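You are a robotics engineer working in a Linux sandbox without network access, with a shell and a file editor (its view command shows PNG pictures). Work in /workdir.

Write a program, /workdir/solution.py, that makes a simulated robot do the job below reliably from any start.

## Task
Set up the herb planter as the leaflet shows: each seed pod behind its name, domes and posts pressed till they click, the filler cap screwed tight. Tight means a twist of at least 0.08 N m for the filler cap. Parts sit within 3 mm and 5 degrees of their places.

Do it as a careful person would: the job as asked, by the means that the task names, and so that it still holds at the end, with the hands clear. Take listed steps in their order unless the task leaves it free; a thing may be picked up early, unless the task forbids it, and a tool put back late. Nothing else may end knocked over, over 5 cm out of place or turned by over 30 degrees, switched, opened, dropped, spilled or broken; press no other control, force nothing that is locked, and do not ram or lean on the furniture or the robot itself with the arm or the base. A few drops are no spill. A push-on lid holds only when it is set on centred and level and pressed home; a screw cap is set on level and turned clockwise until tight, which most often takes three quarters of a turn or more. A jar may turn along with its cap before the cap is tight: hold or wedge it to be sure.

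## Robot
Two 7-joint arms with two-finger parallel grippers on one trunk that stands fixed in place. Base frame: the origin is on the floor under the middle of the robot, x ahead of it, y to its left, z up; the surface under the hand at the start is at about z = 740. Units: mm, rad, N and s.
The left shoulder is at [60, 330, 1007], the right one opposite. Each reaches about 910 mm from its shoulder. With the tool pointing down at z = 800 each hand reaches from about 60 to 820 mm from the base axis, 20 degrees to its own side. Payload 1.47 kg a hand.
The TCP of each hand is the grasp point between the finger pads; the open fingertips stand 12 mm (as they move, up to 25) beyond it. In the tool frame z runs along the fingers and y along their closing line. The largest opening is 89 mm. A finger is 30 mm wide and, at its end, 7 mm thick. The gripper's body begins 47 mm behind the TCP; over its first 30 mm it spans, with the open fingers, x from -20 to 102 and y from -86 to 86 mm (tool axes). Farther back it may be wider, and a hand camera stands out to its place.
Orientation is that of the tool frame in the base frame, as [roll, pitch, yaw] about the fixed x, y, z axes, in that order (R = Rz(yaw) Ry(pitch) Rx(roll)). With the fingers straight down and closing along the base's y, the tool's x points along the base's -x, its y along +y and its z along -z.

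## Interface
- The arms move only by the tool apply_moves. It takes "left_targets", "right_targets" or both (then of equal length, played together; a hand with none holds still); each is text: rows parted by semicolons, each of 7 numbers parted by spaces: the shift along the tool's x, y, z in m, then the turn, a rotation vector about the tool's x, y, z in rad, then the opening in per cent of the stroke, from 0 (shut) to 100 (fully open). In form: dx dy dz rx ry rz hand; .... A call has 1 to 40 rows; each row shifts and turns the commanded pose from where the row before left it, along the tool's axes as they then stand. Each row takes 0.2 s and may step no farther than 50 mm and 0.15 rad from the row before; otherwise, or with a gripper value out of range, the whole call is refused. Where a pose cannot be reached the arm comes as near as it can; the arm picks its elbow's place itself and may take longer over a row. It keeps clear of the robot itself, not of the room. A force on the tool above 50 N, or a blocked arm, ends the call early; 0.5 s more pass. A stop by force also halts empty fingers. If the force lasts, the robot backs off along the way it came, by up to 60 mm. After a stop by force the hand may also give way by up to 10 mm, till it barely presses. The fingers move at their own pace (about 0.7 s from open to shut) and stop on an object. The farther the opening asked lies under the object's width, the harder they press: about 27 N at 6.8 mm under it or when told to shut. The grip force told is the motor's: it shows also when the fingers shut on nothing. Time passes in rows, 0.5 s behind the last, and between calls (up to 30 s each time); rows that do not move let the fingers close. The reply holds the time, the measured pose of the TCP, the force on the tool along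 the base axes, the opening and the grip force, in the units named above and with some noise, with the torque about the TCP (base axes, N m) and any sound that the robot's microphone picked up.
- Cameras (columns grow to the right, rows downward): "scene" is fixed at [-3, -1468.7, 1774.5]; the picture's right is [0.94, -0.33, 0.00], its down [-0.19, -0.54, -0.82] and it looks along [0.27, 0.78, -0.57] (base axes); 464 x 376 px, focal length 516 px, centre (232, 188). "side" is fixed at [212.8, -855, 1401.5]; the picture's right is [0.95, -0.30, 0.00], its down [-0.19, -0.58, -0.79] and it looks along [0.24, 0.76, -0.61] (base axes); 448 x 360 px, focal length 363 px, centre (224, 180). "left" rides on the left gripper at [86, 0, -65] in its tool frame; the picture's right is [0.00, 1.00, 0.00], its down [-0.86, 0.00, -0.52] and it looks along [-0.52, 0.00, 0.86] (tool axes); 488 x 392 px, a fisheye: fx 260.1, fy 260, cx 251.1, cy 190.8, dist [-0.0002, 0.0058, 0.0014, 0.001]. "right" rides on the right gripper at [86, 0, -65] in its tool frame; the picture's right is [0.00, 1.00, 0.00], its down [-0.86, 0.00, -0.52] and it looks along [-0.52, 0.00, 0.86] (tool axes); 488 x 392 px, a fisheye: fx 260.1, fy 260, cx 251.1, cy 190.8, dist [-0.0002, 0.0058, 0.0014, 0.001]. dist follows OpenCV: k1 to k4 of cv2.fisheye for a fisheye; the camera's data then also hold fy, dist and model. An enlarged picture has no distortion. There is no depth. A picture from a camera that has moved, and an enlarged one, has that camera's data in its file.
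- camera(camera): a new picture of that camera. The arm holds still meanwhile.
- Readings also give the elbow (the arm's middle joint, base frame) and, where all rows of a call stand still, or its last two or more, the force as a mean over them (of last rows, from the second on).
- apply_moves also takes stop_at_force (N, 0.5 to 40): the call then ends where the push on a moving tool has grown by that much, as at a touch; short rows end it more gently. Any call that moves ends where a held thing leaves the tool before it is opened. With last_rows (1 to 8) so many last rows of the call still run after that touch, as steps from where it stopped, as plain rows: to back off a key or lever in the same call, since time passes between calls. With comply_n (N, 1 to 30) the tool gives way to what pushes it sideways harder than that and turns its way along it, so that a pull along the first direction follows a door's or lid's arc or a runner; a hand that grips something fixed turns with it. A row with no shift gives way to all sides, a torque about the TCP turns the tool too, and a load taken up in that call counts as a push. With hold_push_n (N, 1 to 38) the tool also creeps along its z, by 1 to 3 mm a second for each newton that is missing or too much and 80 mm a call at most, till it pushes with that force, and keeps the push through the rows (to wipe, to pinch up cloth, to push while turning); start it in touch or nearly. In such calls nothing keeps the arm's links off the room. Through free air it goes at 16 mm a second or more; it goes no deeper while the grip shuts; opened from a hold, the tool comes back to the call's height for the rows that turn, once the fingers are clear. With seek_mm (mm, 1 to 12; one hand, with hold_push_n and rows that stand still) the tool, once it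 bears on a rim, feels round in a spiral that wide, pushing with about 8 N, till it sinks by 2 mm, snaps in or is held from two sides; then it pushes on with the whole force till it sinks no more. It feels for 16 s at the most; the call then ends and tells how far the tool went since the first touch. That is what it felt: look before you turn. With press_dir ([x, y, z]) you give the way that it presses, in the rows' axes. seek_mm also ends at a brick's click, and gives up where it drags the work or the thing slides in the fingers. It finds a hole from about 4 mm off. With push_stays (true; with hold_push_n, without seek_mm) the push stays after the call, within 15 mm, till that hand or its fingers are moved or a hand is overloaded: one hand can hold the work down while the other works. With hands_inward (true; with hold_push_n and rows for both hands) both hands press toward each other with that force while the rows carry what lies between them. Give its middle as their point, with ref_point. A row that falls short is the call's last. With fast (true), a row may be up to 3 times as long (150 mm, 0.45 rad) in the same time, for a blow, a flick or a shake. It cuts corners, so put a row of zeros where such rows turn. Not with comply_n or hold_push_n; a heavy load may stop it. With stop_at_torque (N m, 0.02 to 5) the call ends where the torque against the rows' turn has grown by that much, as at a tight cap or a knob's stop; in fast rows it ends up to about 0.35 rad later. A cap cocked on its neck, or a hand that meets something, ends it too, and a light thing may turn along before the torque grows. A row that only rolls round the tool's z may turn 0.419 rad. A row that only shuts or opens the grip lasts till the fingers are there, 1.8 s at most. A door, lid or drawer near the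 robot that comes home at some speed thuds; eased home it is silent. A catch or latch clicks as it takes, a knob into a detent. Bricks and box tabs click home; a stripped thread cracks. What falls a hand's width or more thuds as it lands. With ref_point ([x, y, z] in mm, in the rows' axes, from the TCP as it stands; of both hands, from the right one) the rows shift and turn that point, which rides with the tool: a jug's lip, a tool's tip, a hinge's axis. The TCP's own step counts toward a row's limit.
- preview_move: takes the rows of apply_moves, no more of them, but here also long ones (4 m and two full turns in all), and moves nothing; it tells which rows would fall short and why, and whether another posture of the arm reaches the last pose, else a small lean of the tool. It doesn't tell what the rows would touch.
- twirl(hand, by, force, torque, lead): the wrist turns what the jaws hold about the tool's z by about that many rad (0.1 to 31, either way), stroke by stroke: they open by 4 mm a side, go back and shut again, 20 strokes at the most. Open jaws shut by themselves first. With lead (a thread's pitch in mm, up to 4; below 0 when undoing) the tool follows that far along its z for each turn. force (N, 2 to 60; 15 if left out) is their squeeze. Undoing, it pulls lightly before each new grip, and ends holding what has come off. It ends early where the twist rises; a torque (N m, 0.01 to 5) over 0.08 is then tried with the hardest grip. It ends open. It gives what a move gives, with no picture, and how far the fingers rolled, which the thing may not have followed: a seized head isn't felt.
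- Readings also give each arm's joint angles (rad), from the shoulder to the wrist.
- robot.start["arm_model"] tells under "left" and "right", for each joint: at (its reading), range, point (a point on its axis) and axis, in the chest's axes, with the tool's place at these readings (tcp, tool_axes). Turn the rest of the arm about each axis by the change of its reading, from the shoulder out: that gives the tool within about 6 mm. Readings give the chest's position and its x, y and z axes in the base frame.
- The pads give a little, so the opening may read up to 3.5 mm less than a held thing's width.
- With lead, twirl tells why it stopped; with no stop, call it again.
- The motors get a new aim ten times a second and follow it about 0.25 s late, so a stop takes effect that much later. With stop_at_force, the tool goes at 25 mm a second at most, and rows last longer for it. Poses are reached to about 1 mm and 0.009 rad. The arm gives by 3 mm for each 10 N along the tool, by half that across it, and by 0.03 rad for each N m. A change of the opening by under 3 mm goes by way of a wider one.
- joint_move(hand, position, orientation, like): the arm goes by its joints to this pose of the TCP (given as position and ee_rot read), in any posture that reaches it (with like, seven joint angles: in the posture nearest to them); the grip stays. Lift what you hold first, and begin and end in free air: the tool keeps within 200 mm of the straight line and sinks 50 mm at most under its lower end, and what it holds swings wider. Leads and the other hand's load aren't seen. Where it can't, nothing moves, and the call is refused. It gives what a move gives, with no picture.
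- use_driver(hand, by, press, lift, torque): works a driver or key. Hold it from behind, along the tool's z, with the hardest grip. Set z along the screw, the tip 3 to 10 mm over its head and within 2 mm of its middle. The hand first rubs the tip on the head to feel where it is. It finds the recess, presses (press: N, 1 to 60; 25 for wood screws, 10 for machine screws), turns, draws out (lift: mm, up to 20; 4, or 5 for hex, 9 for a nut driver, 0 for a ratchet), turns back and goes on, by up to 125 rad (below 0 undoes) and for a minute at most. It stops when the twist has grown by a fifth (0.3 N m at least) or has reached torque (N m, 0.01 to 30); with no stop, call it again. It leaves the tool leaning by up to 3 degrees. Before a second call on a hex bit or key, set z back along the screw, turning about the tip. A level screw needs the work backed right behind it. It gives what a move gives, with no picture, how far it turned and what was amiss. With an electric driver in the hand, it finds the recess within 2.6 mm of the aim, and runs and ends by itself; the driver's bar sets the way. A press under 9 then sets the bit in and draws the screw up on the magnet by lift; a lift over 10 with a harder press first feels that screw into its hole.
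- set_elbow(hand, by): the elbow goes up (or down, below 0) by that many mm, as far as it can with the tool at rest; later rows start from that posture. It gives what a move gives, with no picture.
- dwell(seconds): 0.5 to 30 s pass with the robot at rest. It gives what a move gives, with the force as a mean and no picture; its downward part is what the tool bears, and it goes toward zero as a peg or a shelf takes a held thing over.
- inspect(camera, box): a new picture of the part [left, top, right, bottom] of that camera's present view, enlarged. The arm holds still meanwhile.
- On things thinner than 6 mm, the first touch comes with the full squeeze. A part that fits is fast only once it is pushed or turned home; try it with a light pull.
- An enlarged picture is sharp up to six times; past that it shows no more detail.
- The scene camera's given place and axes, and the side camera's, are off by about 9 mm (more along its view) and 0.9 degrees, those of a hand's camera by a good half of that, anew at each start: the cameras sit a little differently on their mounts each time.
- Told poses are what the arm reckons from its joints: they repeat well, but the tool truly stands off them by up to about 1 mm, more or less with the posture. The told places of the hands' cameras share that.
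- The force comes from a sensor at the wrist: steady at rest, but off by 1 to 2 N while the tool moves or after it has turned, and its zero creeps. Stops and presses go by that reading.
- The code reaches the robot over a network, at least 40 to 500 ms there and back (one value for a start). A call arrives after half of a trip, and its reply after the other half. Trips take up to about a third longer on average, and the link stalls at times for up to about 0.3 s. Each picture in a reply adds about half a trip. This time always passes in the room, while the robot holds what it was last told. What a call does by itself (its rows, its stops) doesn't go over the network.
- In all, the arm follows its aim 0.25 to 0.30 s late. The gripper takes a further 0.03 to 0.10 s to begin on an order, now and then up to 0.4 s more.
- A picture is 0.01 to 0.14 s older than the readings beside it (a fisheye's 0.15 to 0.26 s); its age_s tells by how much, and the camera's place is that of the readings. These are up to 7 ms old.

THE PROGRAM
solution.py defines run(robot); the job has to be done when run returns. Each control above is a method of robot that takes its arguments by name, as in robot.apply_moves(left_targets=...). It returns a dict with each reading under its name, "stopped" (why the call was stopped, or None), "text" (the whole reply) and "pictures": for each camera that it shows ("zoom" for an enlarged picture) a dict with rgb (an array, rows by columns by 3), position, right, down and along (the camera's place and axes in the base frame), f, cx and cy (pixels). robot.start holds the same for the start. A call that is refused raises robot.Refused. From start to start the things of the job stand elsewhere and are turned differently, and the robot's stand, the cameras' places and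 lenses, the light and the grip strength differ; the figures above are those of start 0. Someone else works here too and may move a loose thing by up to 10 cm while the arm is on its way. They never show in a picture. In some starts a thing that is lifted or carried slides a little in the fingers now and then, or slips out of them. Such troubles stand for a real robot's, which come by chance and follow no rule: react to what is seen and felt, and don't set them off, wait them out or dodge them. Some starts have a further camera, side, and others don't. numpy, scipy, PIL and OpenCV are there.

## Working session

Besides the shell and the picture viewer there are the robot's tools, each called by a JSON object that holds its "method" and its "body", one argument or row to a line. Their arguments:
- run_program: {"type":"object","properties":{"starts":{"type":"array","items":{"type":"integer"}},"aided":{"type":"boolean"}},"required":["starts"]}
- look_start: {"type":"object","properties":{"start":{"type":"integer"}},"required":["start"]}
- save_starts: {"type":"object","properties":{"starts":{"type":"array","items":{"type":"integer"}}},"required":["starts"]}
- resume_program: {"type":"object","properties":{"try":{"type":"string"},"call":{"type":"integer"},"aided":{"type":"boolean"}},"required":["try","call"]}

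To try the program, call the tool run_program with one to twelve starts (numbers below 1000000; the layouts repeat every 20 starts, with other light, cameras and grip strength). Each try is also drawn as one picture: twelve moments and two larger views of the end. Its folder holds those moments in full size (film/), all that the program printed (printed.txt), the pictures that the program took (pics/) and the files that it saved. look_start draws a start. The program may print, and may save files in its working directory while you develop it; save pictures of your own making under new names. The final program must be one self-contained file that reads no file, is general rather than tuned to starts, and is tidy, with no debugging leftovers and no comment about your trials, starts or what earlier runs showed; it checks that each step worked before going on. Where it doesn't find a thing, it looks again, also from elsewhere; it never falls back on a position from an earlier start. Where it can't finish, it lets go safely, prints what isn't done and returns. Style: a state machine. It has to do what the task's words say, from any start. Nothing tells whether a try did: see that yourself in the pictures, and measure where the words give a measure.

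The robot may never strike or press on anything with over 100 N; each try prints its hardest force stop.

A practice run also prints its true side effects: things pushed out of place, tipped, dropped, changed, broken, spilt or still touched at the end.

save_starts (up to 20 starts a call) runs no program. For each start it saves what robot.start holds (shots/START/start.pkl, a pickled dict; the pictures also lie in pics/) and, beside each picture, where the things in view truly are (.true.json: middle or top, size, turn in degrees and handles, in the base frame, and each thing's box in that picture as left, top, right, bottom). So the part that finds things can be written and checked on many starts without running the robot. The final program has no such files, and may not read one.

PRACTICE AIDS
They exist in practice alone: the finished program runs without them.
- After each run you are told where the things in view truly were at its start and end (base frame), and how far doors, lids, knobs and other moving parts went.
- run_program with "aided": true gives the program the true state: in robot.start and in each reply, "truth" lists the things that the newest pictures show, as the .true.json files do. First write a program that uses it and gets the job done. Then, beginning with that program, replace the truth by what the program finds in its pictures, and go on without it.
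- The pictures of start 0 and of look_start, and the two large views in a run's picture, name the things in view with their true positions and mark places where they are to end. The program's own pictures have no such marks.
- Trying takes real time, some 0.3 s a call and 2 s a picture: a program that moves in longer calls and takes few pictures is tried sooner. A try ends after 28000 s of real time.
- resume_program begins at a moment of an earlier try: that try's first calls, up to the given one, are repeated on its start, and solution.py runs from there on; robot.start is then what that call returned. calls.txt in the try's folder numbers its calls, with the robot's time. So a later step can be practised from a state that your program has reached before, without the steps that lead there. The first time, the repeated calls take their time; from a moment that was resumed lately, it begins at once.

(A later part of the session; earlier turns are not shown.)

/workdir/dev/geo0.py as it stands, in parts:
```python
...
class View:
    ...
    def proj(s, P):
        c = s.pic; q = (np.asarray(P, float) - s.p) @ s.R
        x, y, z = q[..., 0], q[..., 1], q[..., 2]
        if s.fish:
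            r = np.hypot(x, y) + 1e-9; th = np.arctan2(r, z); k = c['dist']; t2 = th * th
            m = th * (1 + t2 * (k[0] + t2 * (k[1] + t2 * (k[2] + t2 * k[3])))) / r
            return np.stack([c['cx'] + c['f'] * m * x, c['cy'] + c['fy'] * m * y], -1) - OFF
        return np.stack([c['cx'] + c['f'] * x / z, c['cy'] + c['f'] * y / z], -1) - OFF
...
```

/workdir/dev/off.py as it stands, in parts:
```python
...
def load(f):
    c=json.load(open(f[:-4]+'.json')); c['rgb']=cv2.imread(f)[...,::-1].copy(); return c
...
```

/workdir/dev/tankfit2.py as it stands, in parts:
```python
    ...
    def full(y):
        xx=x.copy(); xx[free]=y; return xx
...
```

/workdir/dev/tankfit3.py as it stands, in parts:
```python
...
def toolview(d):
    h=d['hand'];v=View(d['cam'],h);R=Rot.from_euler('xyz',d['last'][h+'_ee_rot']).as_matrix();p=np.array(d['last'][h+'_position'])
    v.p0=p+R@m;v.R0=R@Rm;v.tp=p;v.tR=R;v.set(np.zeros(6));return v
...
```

View /workdir/dev/v.png

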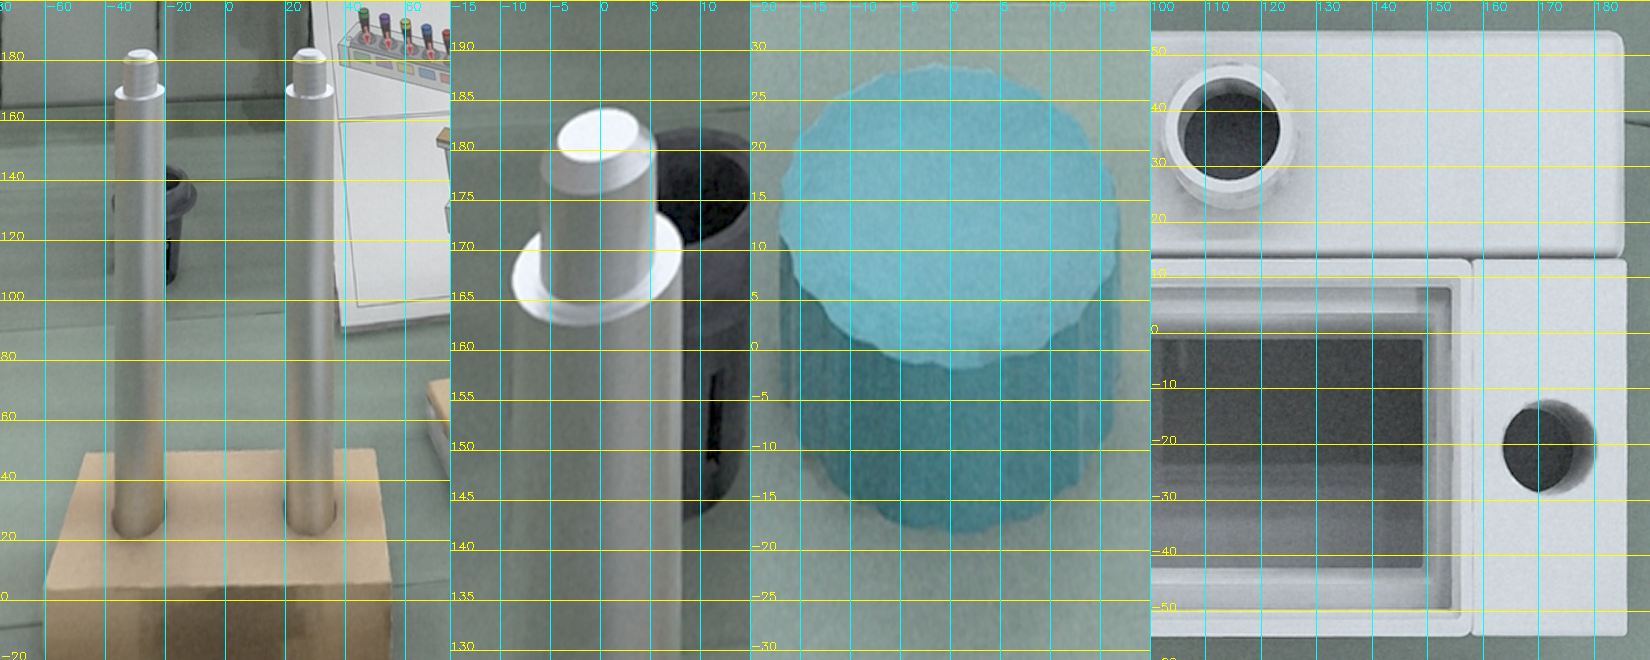

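```bash
cd /workdir/dev; cat > st.py <<'E'
from geo0 import *
import json,glob,collections
np.set_printoptions(suppress=True,linewidth=220,precision=1)
Y=collections.defaultdict(list);P=collections.defaultdict(list);md=[]
for i in range(20):
    th={}
    for f in glob.glob(f'../shots/{i}/pics/*.true.json'):
        for t in json.load(open(f))['things']: th[(t['name'],tuple(t['centre']))]=t
    for t in th.values():
        k=t['name'].split()[-1]; Y[k].append(int(t['yaw']));P[k].append(t['centre'][:2])
    q=np.array([t['centre'][:2] for t in th.values() if 'pod' in t['name']]); d=np.linalg.norm(q[:,None]-q,axis=2)+np.eye(len(q))*999; md.append(d.min())
for k in('pod','dome','pot'): print(k,sorted(Y[k]),np.min(P[k],0),np.max(P[k],0))
print(np.array(md))
D=pickle.load(open('../runs/005_start0/cal.pkl','rb'))
for d in D[:26:2]:
    v=View(d['cam'],d['hand']); uv=v.proj([[510,0,800],[400,-250,740],[400,130,740]]).astype(int)
    print(d['hand'],[np.median(v.img[max(y-3,0):y+4,max(x-3,0):x+4].reshape(-1,3),0) if 0<x<488 and 0<y<392 else 0 for x,y in uv], v.img.mean())
E
python3 st.py
```

```text
pod [-152, -126, -125, -124, -119, -118, -114, -112, -109, -109, -108, -107, -107, -107, -107, -107, -106, -105, -104, -103, -103, -102, -101, -101, -100, -100, -100, -100, -99, -99, -99, -98, -98, -96, -95, -95, -95, -94, -94, -93, -93, -92, -92, -92, -91, -91, -89, -89, -86, -86, -86, -86, -84, -84, -83, -81, -81, -78, -76, -75, -75, -74, -73, -72, -72, -72, -71, -71, -70, -68, -67, -65, -61, -60, -58, -58, -58, -56, -54, -52, -52, -33, -30, -17, -6, -5, -4, 2, 7, 12, 40, 51, 81, 116, 148, 156, 157, 160, 165, 173] [ 427. -493.] [ 800. -212.]
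dome [-128, -128, -115, -114, -111, -111, -111, -110, -100, -98, -96, -96, -95, -94, -93, -93, -93, -92, -92, -91, -90, -90, -89, -88, -88, -87, -85, -85, -84, -84, -84, -82, -81, -80, -79, -78, -74, -74, -72, -72, -70, -69, -69, -62, -24, -23, -5, 0, 13, 13, 42, 59, 68, 68, 83, 83, 88, 168, 173, 180] [ 268. -576.] [ 553. -179.]
pot [-179, -179, -176, -175, -167, -160, -157, -156, -144, -142, -140, -129, -121, -113, -112, -109, -105, -104, -104, -101, -101, -100, -98, -94, -91, -88, -85, -83, -83, -81, -80, -76, -69, -67, -67, -63, -63, -56, -52, -50, -49, -48, -39, -25, -23, -20, -20, -19, -14, -9, -4, -2, -2, 0, 2, 20, 20, 21, 25, 32, 35, 35, 44, 52, 55, 55, 55, 58, 67, 71, 77, 79, 82, 84, 91, 93, 95, 95, 101, 105, 110, 111, 121, 122, 126, 130, 134, 137, 139, 142, 145, 149, 149, 154, 157, 159, 160, 165, 169, 179] [279.  91.] [803. 459.]
[62.3 49.6 59.7 58.  55.1 56.8 66.3 52.  54.3 45.3 62.1 60.4 73.5 88.2 57.6 77.4 51.5 63.6 68.4 53. ]
right [array([181., 188., 195.], dtype=float32), array([ 93., 114., 107.], dtype=float32), array([113., 121., 128.], dtype=float32)] 82.14007
right [array([189., 197., 205.], dtype=float32), array([ 93., 114., 106.], dtype=float32), array([186., 193., 201.], dtype=float32)] 85.28706
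right [array([208., 217., 225.], dtype=float32), array([105., 128., 119.], dtype=float32), array([204., 211., 219.], dtype=float32)] 99.22488
right [array([190., 198., 205.], dtype=float32), array([ 98., 122., 114.], dtype=float32), array([107., 113., 116.], dtype=float32)] 88.23165
right [array([192., 198., 206.], dtype=float32), array([106., 130., 121.], dtype=float32), array([78., 83., 86.], dtype=float32)] 95.13195
right [array([189., 197., 204.], dtype=float32), array([106., 129., 120.], dtype=float32), array([106., 109., 112.], dtype=float32)] 90.53629
right [array([210., 219., 227.], dtype=float32), array([103., 127., 120.], dtype=float32), array([203., 211., 219.], dtype=float32)] 98.78938
left [array([230., 233., 236.], dtype=float32), array([124., 145., 133.], dtype=float32), array([133., 135., 138.], dtype=float32)] 107.48016
left [array([238., 241., 244.], dtype=float32), array([126., 149., 136.], dtype=float32), array([191., 204., 196.], dtype=float32)] 109.56175
left [array([225., 227., 230.], dtype=float32), array([123., 146., 133.], dtype=float32), array([90., 92., 92.], dtype=float32)] 108.01421
left [array([234., 236., 240.], dtype=float32), array([129., 153., 139.], dtype=float32), array([153., 156., 159.], dtype=float32)] 113.767494
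left [array([247., 250., 253.], dtype=float32), array([138., 163., 150.], dtype=float32), array([243., 244., 248.], dtype=float32)] 119.30916
left [array([225., 227., 230.], dtype=float32), array([125., 147., 134.], dtype=float32), array([137., 140., 142.], dtype=float32)] 106.5898
```

```bash
cd /workdir/dev; mkdir -p src; cat > src/a_shapes.py <<'E'
"""Sets up the herb planter in the leaflet's order: filler cap, deck, net pots, seed pods, domes, posts, lamp bar.

The hand cameras are calibrated on the tank and on the fingers. Parts are found by their colour and measured by
fitting their outlines. A state machine takes each part through find, pick, carry, seat and check.
Units are mm, rad and N; poses are 4 x 4 matrices.
"""
import itertools
import math
from dataclasses import dataclass, field

import cv2
import numpy as np
from scipy.optimize import least_squares, linear_sum_assignment
from scipy.spatial import ConvexHull
from scipy.spatial.transform import Rotation

X, Y, Z = np.eye(3)
HANDS = ("right", "left")


class Trouble(Exception):
    """A step did not go as it should."""


# ---------------------------------------------------------------- poses

def frame(position=(0, 0, 0), turn=(0, 0, 0)):
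    pose = np.eye(4)
    pose[:3, :3] = Rotation.from_rotvec(turn).as_matrix()
    pose[:3, 3] = position
    return pose


def inverse(pose):
    return np.linalg.inv(pose)


def place(pose, points):
    return np.asarray(points, float) @ pose[:3, :3].T + pose[:3, 3]


def shifted(pose, shift):
    return frame(shift) @ pose


def unit(vectors):
    return vectors / (np.linalg.norm(vectors, axis=-1, keepdims=True) + 1e-12)


def wrap(angle):
    return (angle + math.pi) % math.tau - math.pi


def heading(pose):
    return math.atan2(pose[1, 0], pose[0, 0])


def tilt(pose):
    return math.acos(np.clip(pose[2, 2], -1, 1))


def turn_between(first, second):
    """The rotation vector, in the first pose's axes, that leads to the second."""
    return Rotation.from_matrix(first[:3, :3].T @ second[:3, :3]).as_rotvec()


# ---------------------------------------------------------------- shapes

# A colour is its red, green and blue relative to the table's, then the least and most light that falls on it.
COLOURS = {
    "white": (2.16, 1.93, 2.14, 0.72, 1.2),
    "paper": (1.80, 1.60, 1.78, 0.65, 1.3),
    "slate": (0.87, 0.82, 0.95, 0.55, 1.25),
    "black": (0.37, 0.34, 0.39, 0.1, 1.45),
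    "peat": (0.42, 0.33, 0.35, 0.2, 1.4),
    "finger": (0.42, 0.38, 0.42, 0.1, 1.3),
    "wood": (1.58, 1.20, 1.02, 0.5, 1.25),
    "metal": (1.10, 1.00, 1.10, 0.6, 2.4),
    "clear": (1.65, 1.66, 1.90, 0.9, 1.1),
    "teal": (0.66, 1.25, 1.48, 0.5, 1.25),
    "basil": (0.90, 1.37, 0.90, 0.55, 1.25),
    "sage": (1.15, 0.74, 1.49, 0.55, 1.25),
    "thyme": (1.95, 1.50, 0.62, 0.55, 1.25),
    "mint": (0.70, 1.03, 1.80, 0.55, 1.25),
    "chives": (1.80, 0.64, 0.68, 0.55, 1.25),
}
HERBS = ("basil", "sage", "thyme", "mint", "chives")


class Piece:
    """A convex solid of one colour."""

    def __init__(self, points, colour):
        hull = ConvexHull(points)
        self.colour = colour
        self.points = hull.points[hull.vertices]
        self.middle = self.points.mean(0)
        self.radius = np.linalg.norm(self.points - self.middle, axis=1).max()
        self.planes = np.unique(hull.equations.round(6), axis=0)
        face, corner = np.nonzero(hull.neighbors > np.arange(len(hull.neighbors))[:, None])
        self.sides = hull.equations[np.stack([face, hull.neighbors[face, corner]])]
        self.ends = hull.points[[hull.simplices[face, (corner + k) % 3] for k in (1, 2)]]

    def outline(self, eye, grain):
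        """Points of the silhouette, about an angle `grain` apart, with their tangents and outward directions."""
        facing = self.sides[..., :3] @ eye + self.sides[..., 3] > 0
        first, second = self.ends[:, facing[0] != facing[1]]
        span = np.linalg.norm(unit(first - eye) - unit(second - eye), axis=1)
        marks = np.concatenate([[0], np.cumsum(span)])
        along = np.arange(grain / 2, marks[-1], grain)
        edge = np.searchsorted(marks, along) - 1
        share = ((along - marks[edge]) / span[edge])[:, None]
        points = first[edge] + share * (second - first)[edge]
        tangents = unit(second - first)[edge]
        outward = unit(np.cross(tangents, points - eye))
        return points, tangents, outward * np.sign(((points - self.middle) * outward).sum(1))[:, None]

    def entry(self, eye, points):
        """Where the ray to each point enters the solid, as a share of the way to it; infinite where it misses."""
        rays = points - eye
        result = np.full(len(points), np.inf)
        near = np.linalg.norm(np.cross(unit(rays), self.middle - eye), axis=1) < self.radius
        slope = rays[near] @ self.planes[:, :3].T + 1e-12
        share = -(self.planes[:, :3] @ eye + self.planes[:, 3]) / slope
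        enter = np.where(slope < 0, share, -np.inf).max(1)
        leave = np.where(slope > 0, share, np.inf).min(1)
        result[near] = np.where((enter < leave) & (leave > 0), enter, np.inf)
        return result


def block(xs, ys, zs, colour, bevel=0.0):
    corners = np.array(list(itertools.product(xs, ys, zs)), float)
    inward = -bevel * np.sign(corners - corners.mean(0))
    return Piece(np.vstack([corners + inward * (1 - axis) for axis in np.eye(3)]), colour)


def ring(radius, middle, count=40):
    angles = np.arange(count) * math.tau / count
    return np.stack([np.cos(angles), np.sin(angles), 0 * angles], 1) * radius + middle


def lathe(profile, colour, at=(0, 0)):
    """A round solid from (height, radius) pairs."""
    return Piece(np.vstack([ring(radius, (*at, height)) for height, radius in profile]), colour)


@dataclass(eq=False)
class Shape:
    """Solids, and holes (radius, middle) in their upper faces. The origin is the middle of the underside."""
    pieces: list
    holes: list = field(default_factory=list)

    def __post_init__(self):
        self.points = np.vstack([piece.points for piece in self.pieces])
        self.low, self.high = self.points.min(0), self.points.max(0)
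        self.height = self.high[2]

    def edges(self, eye, grain):
        """The edges seen from `eye`: points, tangents, outward directions and the colours just inside."""
        found = []
        for piece in self.pieces:
            points, tangents, outward = piece.outline(eye, grain)
            seen = np.ones(len(points), bool)
            for other in self.pieces:
                if other is not piece:
                    limit = np.inf if other.colour == piece.colour else 1
                    seen &= other.entry(eye, points + 0.6 * outward) >= limit
            found.append((points[seen], tangents[seen], outward[seen], [piece.colour] * seen.sum()))
        for radius, middle in self.holes:
            count = int(math.tau * radius / (grain * np.linalg.norm(eye - middle))) + 8
            points = ring(radius, middle, count)
            outward = unit(middle - points)
            seen = ((outward * unit(eye - points)).sum(1) < 0.2) & (eye[2] > middle[2])
            found.append((points[seen], np.cross(Z, outward)[seen], outward[seen],
                          [self.pieces[0].colour] * seen.sum()))
        return [np.concatenate([part[k] for part in found]) for k in range(4)]


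# The tank's x runs from its name tags to its back, its y to the left.
TANK_TOP = 60.0
TROUGH_X = -20.66
NECK = (34.3, -115.0)
NECK_TOP = 70.9
POST_YS = (-172.0, 172.0)
SLOT_YS = (120.0, 60.0, 0.0, -60.0, -120.0)
TAG_HEIGHT = 40.0
STAND_YS = (-28.0, 28.0)
POST_SHOULDER = 164.0

TANK = Shape([block((-55, 14), (-186, 186), (0, TANK_TOP), "white", 0.2),
              block((13, 55), (-186, 186), (0, TANK_TOP), "white", 0.9),
              lathe([(TANK_TOP - 1, 12.2), (NECK_TOP - 1, 12.2), (NECK_TOP, 11.2)], "white", NECK)],
             [(8.15, (TROUGH_X, y, TANK_TOP)) for y in POST_YS] + [(8.55, (*NECK, NECK_TOP))])
DECK = Shape([block((-29, 29), (-154, 154), (0, 16), "slate")], [(17.3, (0, y, 16)) for y in SLOT_YS])
BAR = Shape([block((-24, 24), (-186, 186), (13, 20), "wood", 1.0), block((-24, 24), (-186, 186), (0, 13), "metal")])
STAND = Shape([block((-20, 20), (-52, 52), (0, 30), "wood", 0.5)])
POST = Shape([lathe([(0, 6.5), (2, 8), (POST_SHOULDER, 8)], "metal"),
              lathe([(POST_SHOULDER, 5.6), (175.5, 5.6), (178, 4.0)], "metal")])
CAP = Shape([lathe([(0, 16.6), (14, 16.6)], "teal")])
POT = Shape([lathe([(0, 11.3), (1.5, 12.5), (42, 16.3)], "black"), lathe([(42, 23.5), (45, 23.5)], "black"),
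             lathe([(45, 19.5), (52, 19.5), (53.5, 18)], "black")])
PODS = {herb: Shape([lathe([(47, 13.35), (62, 13.35), (63, 12.4)], herb),
                     lathe([(0, 8.6), (2, 9.7), (42, 13.2), (47, 13.2)], "peat")]) for herb in HERBS}
DOME = Shape([lathe([(0, 23.4), (27, 23.4), (29.8, 22.2), (31, 19.5)], "clear")])
LEAFLET_SIZE = (170.0, 165.0, 285.0)
LEAFLET = Shape([Piece([(x + dx, y, z) for x, z in ((0, 0), (LEAFLET_SIZE[1], LEAFLET_SIZE[2])) for dx in (0, 2)
                        for y in (-LEAFLET_SIZE[0], LEAFLET_SIZE[0])], "paper")])


@dataclass(eq=False)
class Thing:
    name: str
    shape: Shape
    pose: np.ndarray

    @property
    def position(self):
        return self.pose[:3, 3]


def fingertip(width):
    """How far the fingertips stand beyond the TCP: they swing on links."""
    return math.sqrt(55 ** 2 - (width / 2 - 8.5) ** 2) - 29.75


def gripper_boxes(width):
    """The hand as boxes (x, y and z ranges) in the tool frame."""
    half, tip = width / 2, fingertip(width)
    knuckle = 52 + 0.77 * half
    boxes = [((-26, 26), (-52, 52), (-85, -47)), ((-57, 40), (-52, 52), (-150, -83)),
             ((72, 108), (-16, 16), (-95, -54)), ((35, 80), (-8, 8), (-128, -88))]
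    for side in (-1, 1):
        boxes += [((-16, 16), (side * half, side * (half + 7.5)), (tip - 16, tip)),
                  ((-16, 16), (side * half, side * (half + 12.5)), (tip - 42, tip - 16)),
                  ((-19, 19), (side * (half - 3), side * (half + 24)), (tip - 58, tip - 38)),
                  ((-10, 10), (side * 45, side * knuckle), (-90, tip - 58))]
    return boxes


def finger_edges(width):
    """Points on the fingers' straight edges as the hand's camera sees them, in the form of Shape.edges."""
    half, tip = width / 2, fingertip(width)
    found = []
    for side in (-1, 1):
        for first, second, outward in (((-14.7, half, tip - 7), (-14.7, half, tip - 34), -X),
                                       ((-10, half, tip - 1.6), (10, half, tip - 1.6), Z),
                                       ((16, half + 7, tip - 4), (16, half + 7, tip - 13), Y),
                                       ((16, half + 11.5, tip - 19), (16, half + 11.5, tip - 34), Y)):
            points = np.linspace(first, second, 14) * (1, side, 1)
            found.append((points, np.tile(unit(points[-1] - points[0]), (14, 1)),
                          np.tile(outward * (1, side, 1), (14, 1)), ["finger"] * 14))
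    return [np.concatenate([part[k] for part in found]) for k in range(4)]

E
cat > src/b_vision.py <<'E'

# ---------------------------------------------------------------- vision

TO_TONE = np.array([[1 / 3, 1 / 3, 1 / 3], [1.2, -1.2, 0], [0, -1.2, 1.2]], np.float32).T


def soft_step(value):
    return 0.5 + 0.5 * np.tanh(value)


def unlikeness(tones, colour):
    """How far tones lie from a colour in any light that it may have."""
    *rgb, dimmest, brightest = COLOURS[colour]
    tone = np.float32(rgb) @ TO_TONE
    light = np.clip(tones @ tone / (tone @ tone), dimmest, brightest)
    return np.linalg.norm(tones - light[..., None] * tone, axis=-1)


def likeness(tones, colour):
    """From 0 to 1: whether tones show a colour rather than the table, in light or in shade."""
    if colour == "clear":
        tint = (tones[..., 2] - 0.5 * tones[..., 1]) / np.maximum(tones[..., 0], 0.5)
        return (soft_step((tint - 0.05) / 0.03) * soft_step((0.3 - tint) / 0.05)
                * soft_step((tones[..., 0] - 1.0) / 0.12) * soft_step((tones[..., 1] + 0.25) / 0.05))
    from_table = np.linalg.norm(tones - np.clip(tones[..., :1], 0.6, 1.3) * np.float32(X), axis=-1)
    from_colour = unlikeness(tones, colour)
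    strength = np.linalg.norm((np.float32(COLOURS[colour][:3]) @ TO_TONE)[1:])
    return soft_step((from_table - from_colour) / 0.05) * soft_step((0.08 + 0.3 * strength - from_colour) / 0.05)


class View:
    """A picture with its camera's pose. Tones are brightness and two tints, relative to the table's colour."""

    def __init__(self, picture, tool, mount, width):
        self.lens = picture
        self.tool, self.width = tool, width
        self.fisheye = picture.get("model") == "fisheye"
        self.focal = np.array([picture["f"], picture.get("fy", picture["f"])])
        self.centre = np.array([picture["cx"], picture["cy"]]) - 0.5
        self.rgb = picture["rgb"].astype(np.float32)
        self.size = np.array(self.rgb.shape[1::-1])
        self.tones = None
        self.hand = Thing("hand", Shape([block(*box, "finger") for box in gripper_boxes(width)[:1]
                                         + gripper_boxes(width)[4:]]), tool)
        self.mount(mount)

    def mount(self, mount):
        self.pose = self.tool @ mount
        self.eye = self.pose[:3, 3]

    def balance(self, table_colour):
        self.tones = (self.rgb / np.float32(table_colour)) @ TO_TONE

    def pixels(self, points):
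        seen = (points - self.eye) @ self.pose[:3, :3]
        across, depth = seen[..., :2], seen[..., 2:]
        if not self.fisheye:
            return self.centre + self.focal * across / np.maximum(depth, 1e-3)
        radius = np.linalg.norm(across, axis=-1, keepdims=True) + 1e-9
        angle = np.arctan2(radius, depth)
        bent = angle * np.polyval([*self.lens["dist"][::-1], 1], angle ** 2)
        return self.centre + self.focal * across * bent / radius

    def contains(self, pixels, border=3):
        inside = ((pixels > border) & (pixels < self.size - 1 - border)).all(-1)
        return inside & (np.linalg.norm((pixels - self.centre) / self.focal, axis=-1) < 1.05) if self.fisheye else inside

    def sample(self, image, pixels):
        grid = np.float32(pixels).reshape(pixels.shape[0], -1, 2)
        values = cv2.remap(image, grid, None, cv2.INTER_CUBIC, borderMode=cv2.BORDER_REPLICATE)
        return values.reshape(pixels.shape[:-1] + image.shape[2:])

    def sees(self, points, blockers=()):
        """Whether points lie in the picture with neither the hand nor one of the blockers before them."""
        seen = self.contains(self.pixels(points))
        for thing in (self.hand, *blockers):
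            back = inverse(thing.pose)
            for piece in thing.shape.pieces:
                seen[seen] = piece.entry(place(back, self.eye), place(back, points[seen])) > 0.995
        return seen


class Edges:
    """Edge points of a model, and how well the picture shows an edge at each offset across them."""

    def __init__(self, view, edges, pose, reach, blockers=None):
        points, tangents, outward, colours = edges
        points, tangents, outward = place(pose, points), tangents @ pose[:3, :3].T, outward @ pose[:3, :3].T
        size = np.linalg.norm(points - view.eye, axis=1) / view.focal[0]
        seen = view.contains(view.pixels(points))
        if blockers is not None:
            for side in (-2, 2):
                seen[seen] = view.sees((points + side * size[:, None] * outward)[seen], blockers)
        self.view, self.points, self.size = view, points[seen], size[seen]
        if len(self.points) < 8:
            raise Trouble("too little of it is in view")
        self.pixels = view.pixels(self.points)
        along = unit(view.pixels(self.points + 0.1 * tangents[seen]) - self.pixels)
        across = view.pixels(self.points + 0.1 * outward[seen]) - self.pixels
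        self.normals = unit(across - along * (across * along).sum(1, keepdims=True))
        offsets = np.arange(-reach - 3, reach + 3.1, 0.5)
        grid = (self.pixels[:, None, None] + offsets[:, None, None] * self.normals[:, None, None]
                + np.arange(-2, 3)[:, None] * along[:, None, None])
        tones = view.sample(view.tones, grid).mean(2)
        inner, outer = tones[:, 1:-11], tones[:, 11:-1]
        self.offsets = offsets[6:-6]
        self.slope = np.linalg.norm(tones[:, 8:-4] - tones[:, 4:-8], axis=-1)
        self.score = np.zeros_like(self.slope)
        for colour in np.unique(colours[seen]):
            rows = colours[seen] == colour
            within, without = unlikeness(inner[rows], colour), unlikeness(outer[rows], colour)
            gate = soft_step((without - within) / 0.05 + 0.4)
            if colour != "clear":
                gate *= 0.3 + 0.7 * soft_step((0.3 - within) / 0.1)
            self.score[rows] = gate * self.slope[rows] ** 2 / (self.slope[rows] ** 2 + 0.12 ** 2)

    def nearest(self, spread):
        """For each point the offset of its likeliest edge, and how much that counts."""
        before, here, after = self.slope[:, :-2], self.slope[:, 1:-1], self.slope[:, 2:]
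        merit = self.score[:, 1:-1] * ((here >= before) & (here > after))
        best = (merit * here ** 0.5 / (1 + (self.offsets[1:-1] / spread) ** 2)).argmax(1)
        before, here, after, merit = (a[np.arange(len(best)), best] for a in (before, here, after, merit))
        fine = 0.25 * (before - after) / np.minimum(before - 2 * here + after, -1e-6)
        return self.offsets[1:-1][best] + np.clip(fine, -0.5, 0.5), np.where(merit > 0.12, merit, 0)


@dataclass
class Freedom:
    """A way that a thing may lie off a guess: along a direction, or about it; how far to search; how far at most."""
    direction: np.ndarray
    search: float = 0.0
    sigma: float = 100.0
    pivot: np.ndarray = None

    def motion(self, amount):
        if self.pivot is None:
            return frame(self.direction * amount)
        return frame(self.pivot, self.direction * amount) @ frame(-self.pivot)

    def effect(self, edges):
        """Pixels across each edge for a unit of this motion."""
        moved = place(self.motion(1e-4), edges.points)
        return ((edges.view.pixels(moved) - edges.pixels) * edges.normals).sum(1) / 1e-4


def on_table(pose, search, turn=None, height=None):
    """The freedoms of a thing that stands level."""
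    freedoms = [Freedom(X, search), Freedom(Y, search)]
    if turn is not None:
        freedoms.append(Freedom(Z, turn, 1.0, pose[:3, 3].copy()))
    if height is not None:
        freedoms.append(Freedom(Z, 0.0, height))
    return freedoms


@dataclass
class Fit:
    pose: np.ndarray
    quality: float = 0.0
    count: int = 0
    amounts: np.ndarray = None
    doubts: np.ndarray = None


def fit_outline(views, shape, guess, freedoms, blockers=()):
    """The pose near a guess at which a shape's edges lie best on those of the pictures."""
    amounts = np.zeros(len(freedoms))
    stiffness = np.diag([freedom.sigma ** -2 for freedom in freedoms])

    def posed():
        pose = guess
        for freedom, amount in zip(freedoms[::-1], amounts[::-1]):
            pose = freedom.motion(amount) @ pose
        return pose

    def traced(reach):
        pose, found = posed(), []
        for view in views:
            eye = place(inverse(pose), view.eye)
            extent = np.linalg.norm(shape.high - shape.low) / np.linalg.norm(eye - (shape.high + shape.low) / 2)
            grain = max(2 / view.focal[0], min(extent, 1.5) / 90)
            edges = Edges(view, shape.edges(eye, grain), pose, reach(view), blockers)
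            found.append((edges, np.stack([freedom.effect(edges) for freedom in freedoms], 1)))
        return found

    try:
        for narrowing in (1.0, 0.3):
            spans = narrowing * np.array([freedom.search for freedom in freedoms])
            if not spans.any():
                break
            reach = max(np.linalg.norm(effect * spans, axis=1).max() for _, effect in traced(lambda view: 1))
            found = traced(lambda view: min(int(reach) + 2, 80))
            effects = np.abs(np.vstack([effect for _, effect in found]))
            most = int(6000 ** (1 / np.count_nonzero(spans))) // 2
            counts = np.minimum(np.ceil(spans * np.percentile(effects, 90, axis=0)), most).astype(int)
            trials = np.array(list(itertools.product(*(np.linspace(-s, s, 2 * n + 1) for s, n in zip(spans, counts)))))
            blur = 1 + int(2 * (spans / np.maximum(counts, 1) * effects.mean(0)).max())
            total = np.zeros(len(trials))
            for edges, effect in found:
                score = cv2.dilate(edges.score, np.ones((1, blur | 1)))
                column = np.rint(2 * (trials @ effect.T - edges.offsets[0])).astype(int)
                total += score[np.arange(len(score)), np.clip(column, 0, score.shape[1] - 1)].sum(1)
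            amounts += trials[(total * (1 - 0.03 * ((trials / (spans + 1e-9)) ** 2).sum(1))).argmax()]
        for spread in (2.5, 1.5, 1.0):
            found = traced(lambda view: int(2 + spread * (1 if view.fisheye else 1.6)))
            effect = np.vstack([effect for _, effect in found])
            offset, merit = np.hstack([edges.nearest(spread) for edges, _ in found])
            slack = np.hstack([np.hypot(0.45, 0.2 / edges.size) for edges, _ in found])
            step = np.zeros(len(freedoms))
            for _ in range(6):
                miss = (offset - effect @ step) / slack
                weight = merit / (1 + (miss / spread) ** 2) ** 2 / (3 * slack) ** 2
                normal = effect.T * weight @ effect + stiffness
                step = np.linalg.solve(normal, effect.T * weight @ offset - stiffness @ amounts)
            amounts += step
    except Trouble:
        return Fit(guess)
    quality = np.mean(np.minimum(merit / 0.35, 1) * (np.abs(miss) < 1.7))
    return Fit(posed(), quality, len(miss), amounts, np.sqrt(np.diag(np.linalg.inv(normal))))


def candidates(view, shape, table, middle, extent, limit):
    """Likely poses of a shape standing on the table within `extent` of a point, judged by colour, the best first."""
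    piece = max(shape.pieces, key=lambda p: p.points[:, 2].max()) if shape is BAR else shape.pieces[0]
    (front, right, _), (back, left, _) = shape.low, shape.high
    is_round = abs(back - left) < 1
    step = 2.5 if is_round else 5.0
    height = 0 if shape is LEAFLET else piece.points[:, 2].max() - (0 if not is_round else 12 if shape is DOME else 4)
    reach = int(math.hypot(back, left) / step) + 7
    axis = np.arange(-int(extent / step) - reach, int(extent / step) + reach + 1) * step
    grid = np.stack(np.broadcast_arrays(middle[0] + axis[:, None], middle[1] + axis, table + height), -1)
    seen = np.float32(view.sees(grid.reshape(-1, 3)).reshape(grid.shape[:2]))
    tones = view.sample(cv2.GaussianBlur(view.tones, (0, 0), 1.0), view.pixels(grid))
    shown = np.float32(likeness(tones, piece.colour)) * seen
    u, v = np.meshgrid(*[np.arange(-reach, reach + 1) * step] * 2, indexing="ij")
    yaws = [0.0] if is_round else np.radians(np.arange(-180 if shape in (TANK, LEAFLET) else 0, 180, 5))
    scores = []
    for yaw in yaws:
        x, y = u * math.cos(yaw) + v * math.sin(yaw), v * math.cos(yaw) - u * math.sin(yaw)
        if is_round:
            outside = np.hypot(x, y) - (back if shape is not POT else 21)
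        elif shape is LEAFLET:
            outside = np.maximum.reduce([-x, np.abs(y) - left - 0.15 * x, np.where(x > 70, np.inf, -np.inf)])
        else:
            outside = np.maximum(np.abs(x) - back, np.abs(y) - left)
        body, around = outside < -1, (outside > 3) & (outside < (12 if is_round else 22))
        if shape is TANK:
            body &= (np.abs(x - TROUGH_X) > 32) | (np.abs(y) > 157)
        if shape is DECK:
            holes = np.hypot(x, (y + 30) % 60 - 30) < 15
            body, around = body & ~holes, around | (body & holes)
        cover, rim, body_seen, rim_seen = (cv2.filter2D(image, -1, np.float32(mask) / mask.sum())
                                           for image in (shown, seen) for mask in (body, around))
        scores.append((cover / np.maximum(body_seen, 0.75) - 0.8 * rim / np.maximum(rim_seen, 0.5))
                      [reach:-reach, reach:-reach])
    scores = np.array(scores)
    best, spots = scores.max(0), grid[reach:-reach, reach:-reach]
    poses = []
    while len(poses) < limit and best.max() > 0.22:
        i, j = np.unravel_index(best.argmax(), best.shape)
        poses.append(frame((*spots[i, j, :2], table), Z * yaws[scores[:, i, j].argmax()]))
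        best[np.linalg.norm(spots - spots[i, j], axis=-1) < (1.3 * back if is_round else 50)] = 0
    return poses


def detect(view, shape, table, middle, extent, limit, blockers=()):
    """Fits of a shape standing on the table near a point, the best first."""
    is_round = abs(shape.high[0] - shape.high[1]) < 1
    fits = []
    for guess in candidates(view, shape, table, middle, extent, limit):
        turn = None if is_round else 6 / shape.high[1] + 0.03
        fit = fit_outline([view], shape, guess, on_table(guess, 8 if is_round else 14, turn), blockers)
        if fit.quality > 0.4:
            fits.append(fit)
    return sorted(fits, key=lambda fit: -fit.quality)


def calibrate(views, mount, tank):
    """A hand camera's true mount and the tank's pose, from views of the tank and of the open fingers."""
    scale = np.array([1, 1, 1, 0.003, 0.003, 0.003, 1, 1, 1, 0.003])
    sigma = np.array([4, 4, 4, 4, 4, 4, 100, 100, 10, 100])
    state = np.zeros(10)

    def apply(values):
        change = values * scale
        for view in views:
            view.mount(mount @ frame(change[:3], change[3:6]))
        return mount @ frame(change[:3], change[3:6]), tank @ frame(change[6:9], Z * change[9])

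    def misses(values, sightings):
        pose = apply(values)[1]
        terms = [((edges.view.pixels(place(pose if on_tank else edges.view.tool, points)) - found)
                  * edges.normals).sum(1) * weight for edges, on_tank, points, found, weight in sightings]
        return np.concatenate(terms + [values / sigma * 0.3])

    for reach, spread in ((16, 12), (8, 5), (4, 2), (3, 1), (3, 1)):
        pose, sightings = apply(state)[1], []
        for view in views:
            own = fit_outline([view], TANK, pose, on_table(pose, 10, 0.03, 5.0)) if reach > 5 else Fit(pose, 1.0)
            models = [(False, view.tool, Edges(view, finger_edges(view.width), view.tool, reach))]
            if own.quality > 0.4:
                outline = TANK.edges(place(inverse(own.pose), view.eye), 0.015)
                models.append((True, own.pose, Edges(view, outline, own.pose, min(reach, 4), ())))
            for on_tank, at, edges in models:
                offset, merit = edges.nearest(1.5 if on_tank else spread)
                sightings.append((edges, on_tank, place(inverse(at), edges.points),
                                  edges.pixels + offset[:, None] * edges.normals, np.sqrt(merit)))
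        state = least_squares(misses, state, loss="cauchy", f_scale=0.4 * spread, args=(sightings,)).x
    ends = np.cumsum([len(sighting[2]) for sighting in sightings])
    terms = np.split(misses(state, sightings), ends)
    quality = min(np.mean((np.abs(term) < 0.9) & (sighting[4] > 0))
                  for term, sighting in zip(terms, sightings) if sighting[1])
    return *apply(state), quality

E
cat > tools.py <<'E'
import sys, pickle, json, glob, importlib, numpy as np, cv2
src=''.join(open(f).read() for f in sorted(glob.glob('/workdir/dev/src/*.py')))
open('/workdir/dev/main.py','w').write(src)
sys.path.insert(0,'/workdir/dev')
from main import *
import main
np.set_printoptions(suppress=True,linewidth=200,precision=2)
def toolpose(r,h):
    T=np.eye(4);T[:3,:3]=Rotation.from_euler('xyz',r[h+'_ee_rot']).as_matrix();T[:3,3]=r[h+'_position'];return T
def campose(c):
    T=np.eye(4);T[:3,:3]=Rotation.from_matrix(np.array([c['right'],c['down'],c['along']]).T).as_matrix();T[:3,3]=c['position'];return T
def tabcol(v):
    g=np.stack(np.meshgrid(np.arange(300,700,12.),np.arange(-550,450,12.),[740.]),-1).reshape(-1,3)
    g=g[v.sees(g)]; c=v.sample(v.rgb,v.pixels(g)[None])[0]
    green=c[:,1]/(c[:,0]+c[:,2]+10); lo,hi=np.percentile(green,[50,90])
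    return np.median(c[(green>=lo)&(green<=hi)],0)
def draw(v,items,scale=2,img=None):
    im=cv2.resize(v.lens['rgb'],None,fx=scale,fy=scale,interpolation=cv2.INTER_CUBIC) if img is None else img
    for shape,pose,label in items:
        e=shape.edges(place(inverse(pose),v.eye),3/v.focal[0]); px=v.pixels(place(pose,e[0]))
        for p in px[v.contains(px)]: cv2.circle(im,tuple(np.int32((p+.5)*scale*4-2)),2,(255,0,255),-1,cv2.LINE_AA,2)
        c=(v.pixels(pose[:3,3])*scale).astype(int); cv2.putText(im,label,tuple(c),0,.45,(255,255,0),1,cv2.LINE_AA)
    return im
def save(ims,cols,f='/workdir/dev/v.png'):
    H=max(i.shape[0] for i in ims);W=max(i.shape[1] for i in ims)
    ims=[np.pad(i,((0,H-i.shape[0]),(0,W-i.shape[1]),(0,0))) for i in ims]; ims+=[ims[0]*0]*(-len(ims)%cols)
    cv2.imwrite(f,np.vstack([np.hstack(ims[r:r+cols]) for r in range(0,len(ims),cols)])[...,::-1])
E
cat > t1.py <<'E'
from tools import *
import time
ims=[]
for i in map(int,sys.argv[1:]):
  s=pickle.load(open(f'../shots/{i}/start.pkl','rb'))
  for h in HANDS:
    c=s['pictures'][h];T=toolpose(s,h);v=View(c,T,inverse(T)@campose(c),88.8);v.balance(tabcol(v))
    items=[];t=time.time()
    for n,sh,lim in [('tank',TANK,2),('deck',DECK,2),('bar',BAR,2),('stand',STAND,3),('leaf',LEAFLET,2),('cap',CAP,2),('pot',POT,8),('dome',DOME,8)]+[(k,PODS[k],2) for k in HERBS]:
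        for f in detect(v,sh,740,(550,-200 if h=='right' else 200),400,lim): items.append((sh,f.pose,f'{n} {f.quality:.2f}'))
    print(i,h,time.time()-t); ims.append(draw(v,items)[:640])
save(ims,2)
E
python3 t1.py 0 4
```

```text
0 right 7.054821968078613
0 left 6.765730381011963
4 right 6.5114171504974365
4 left 5.9067723751068115
```

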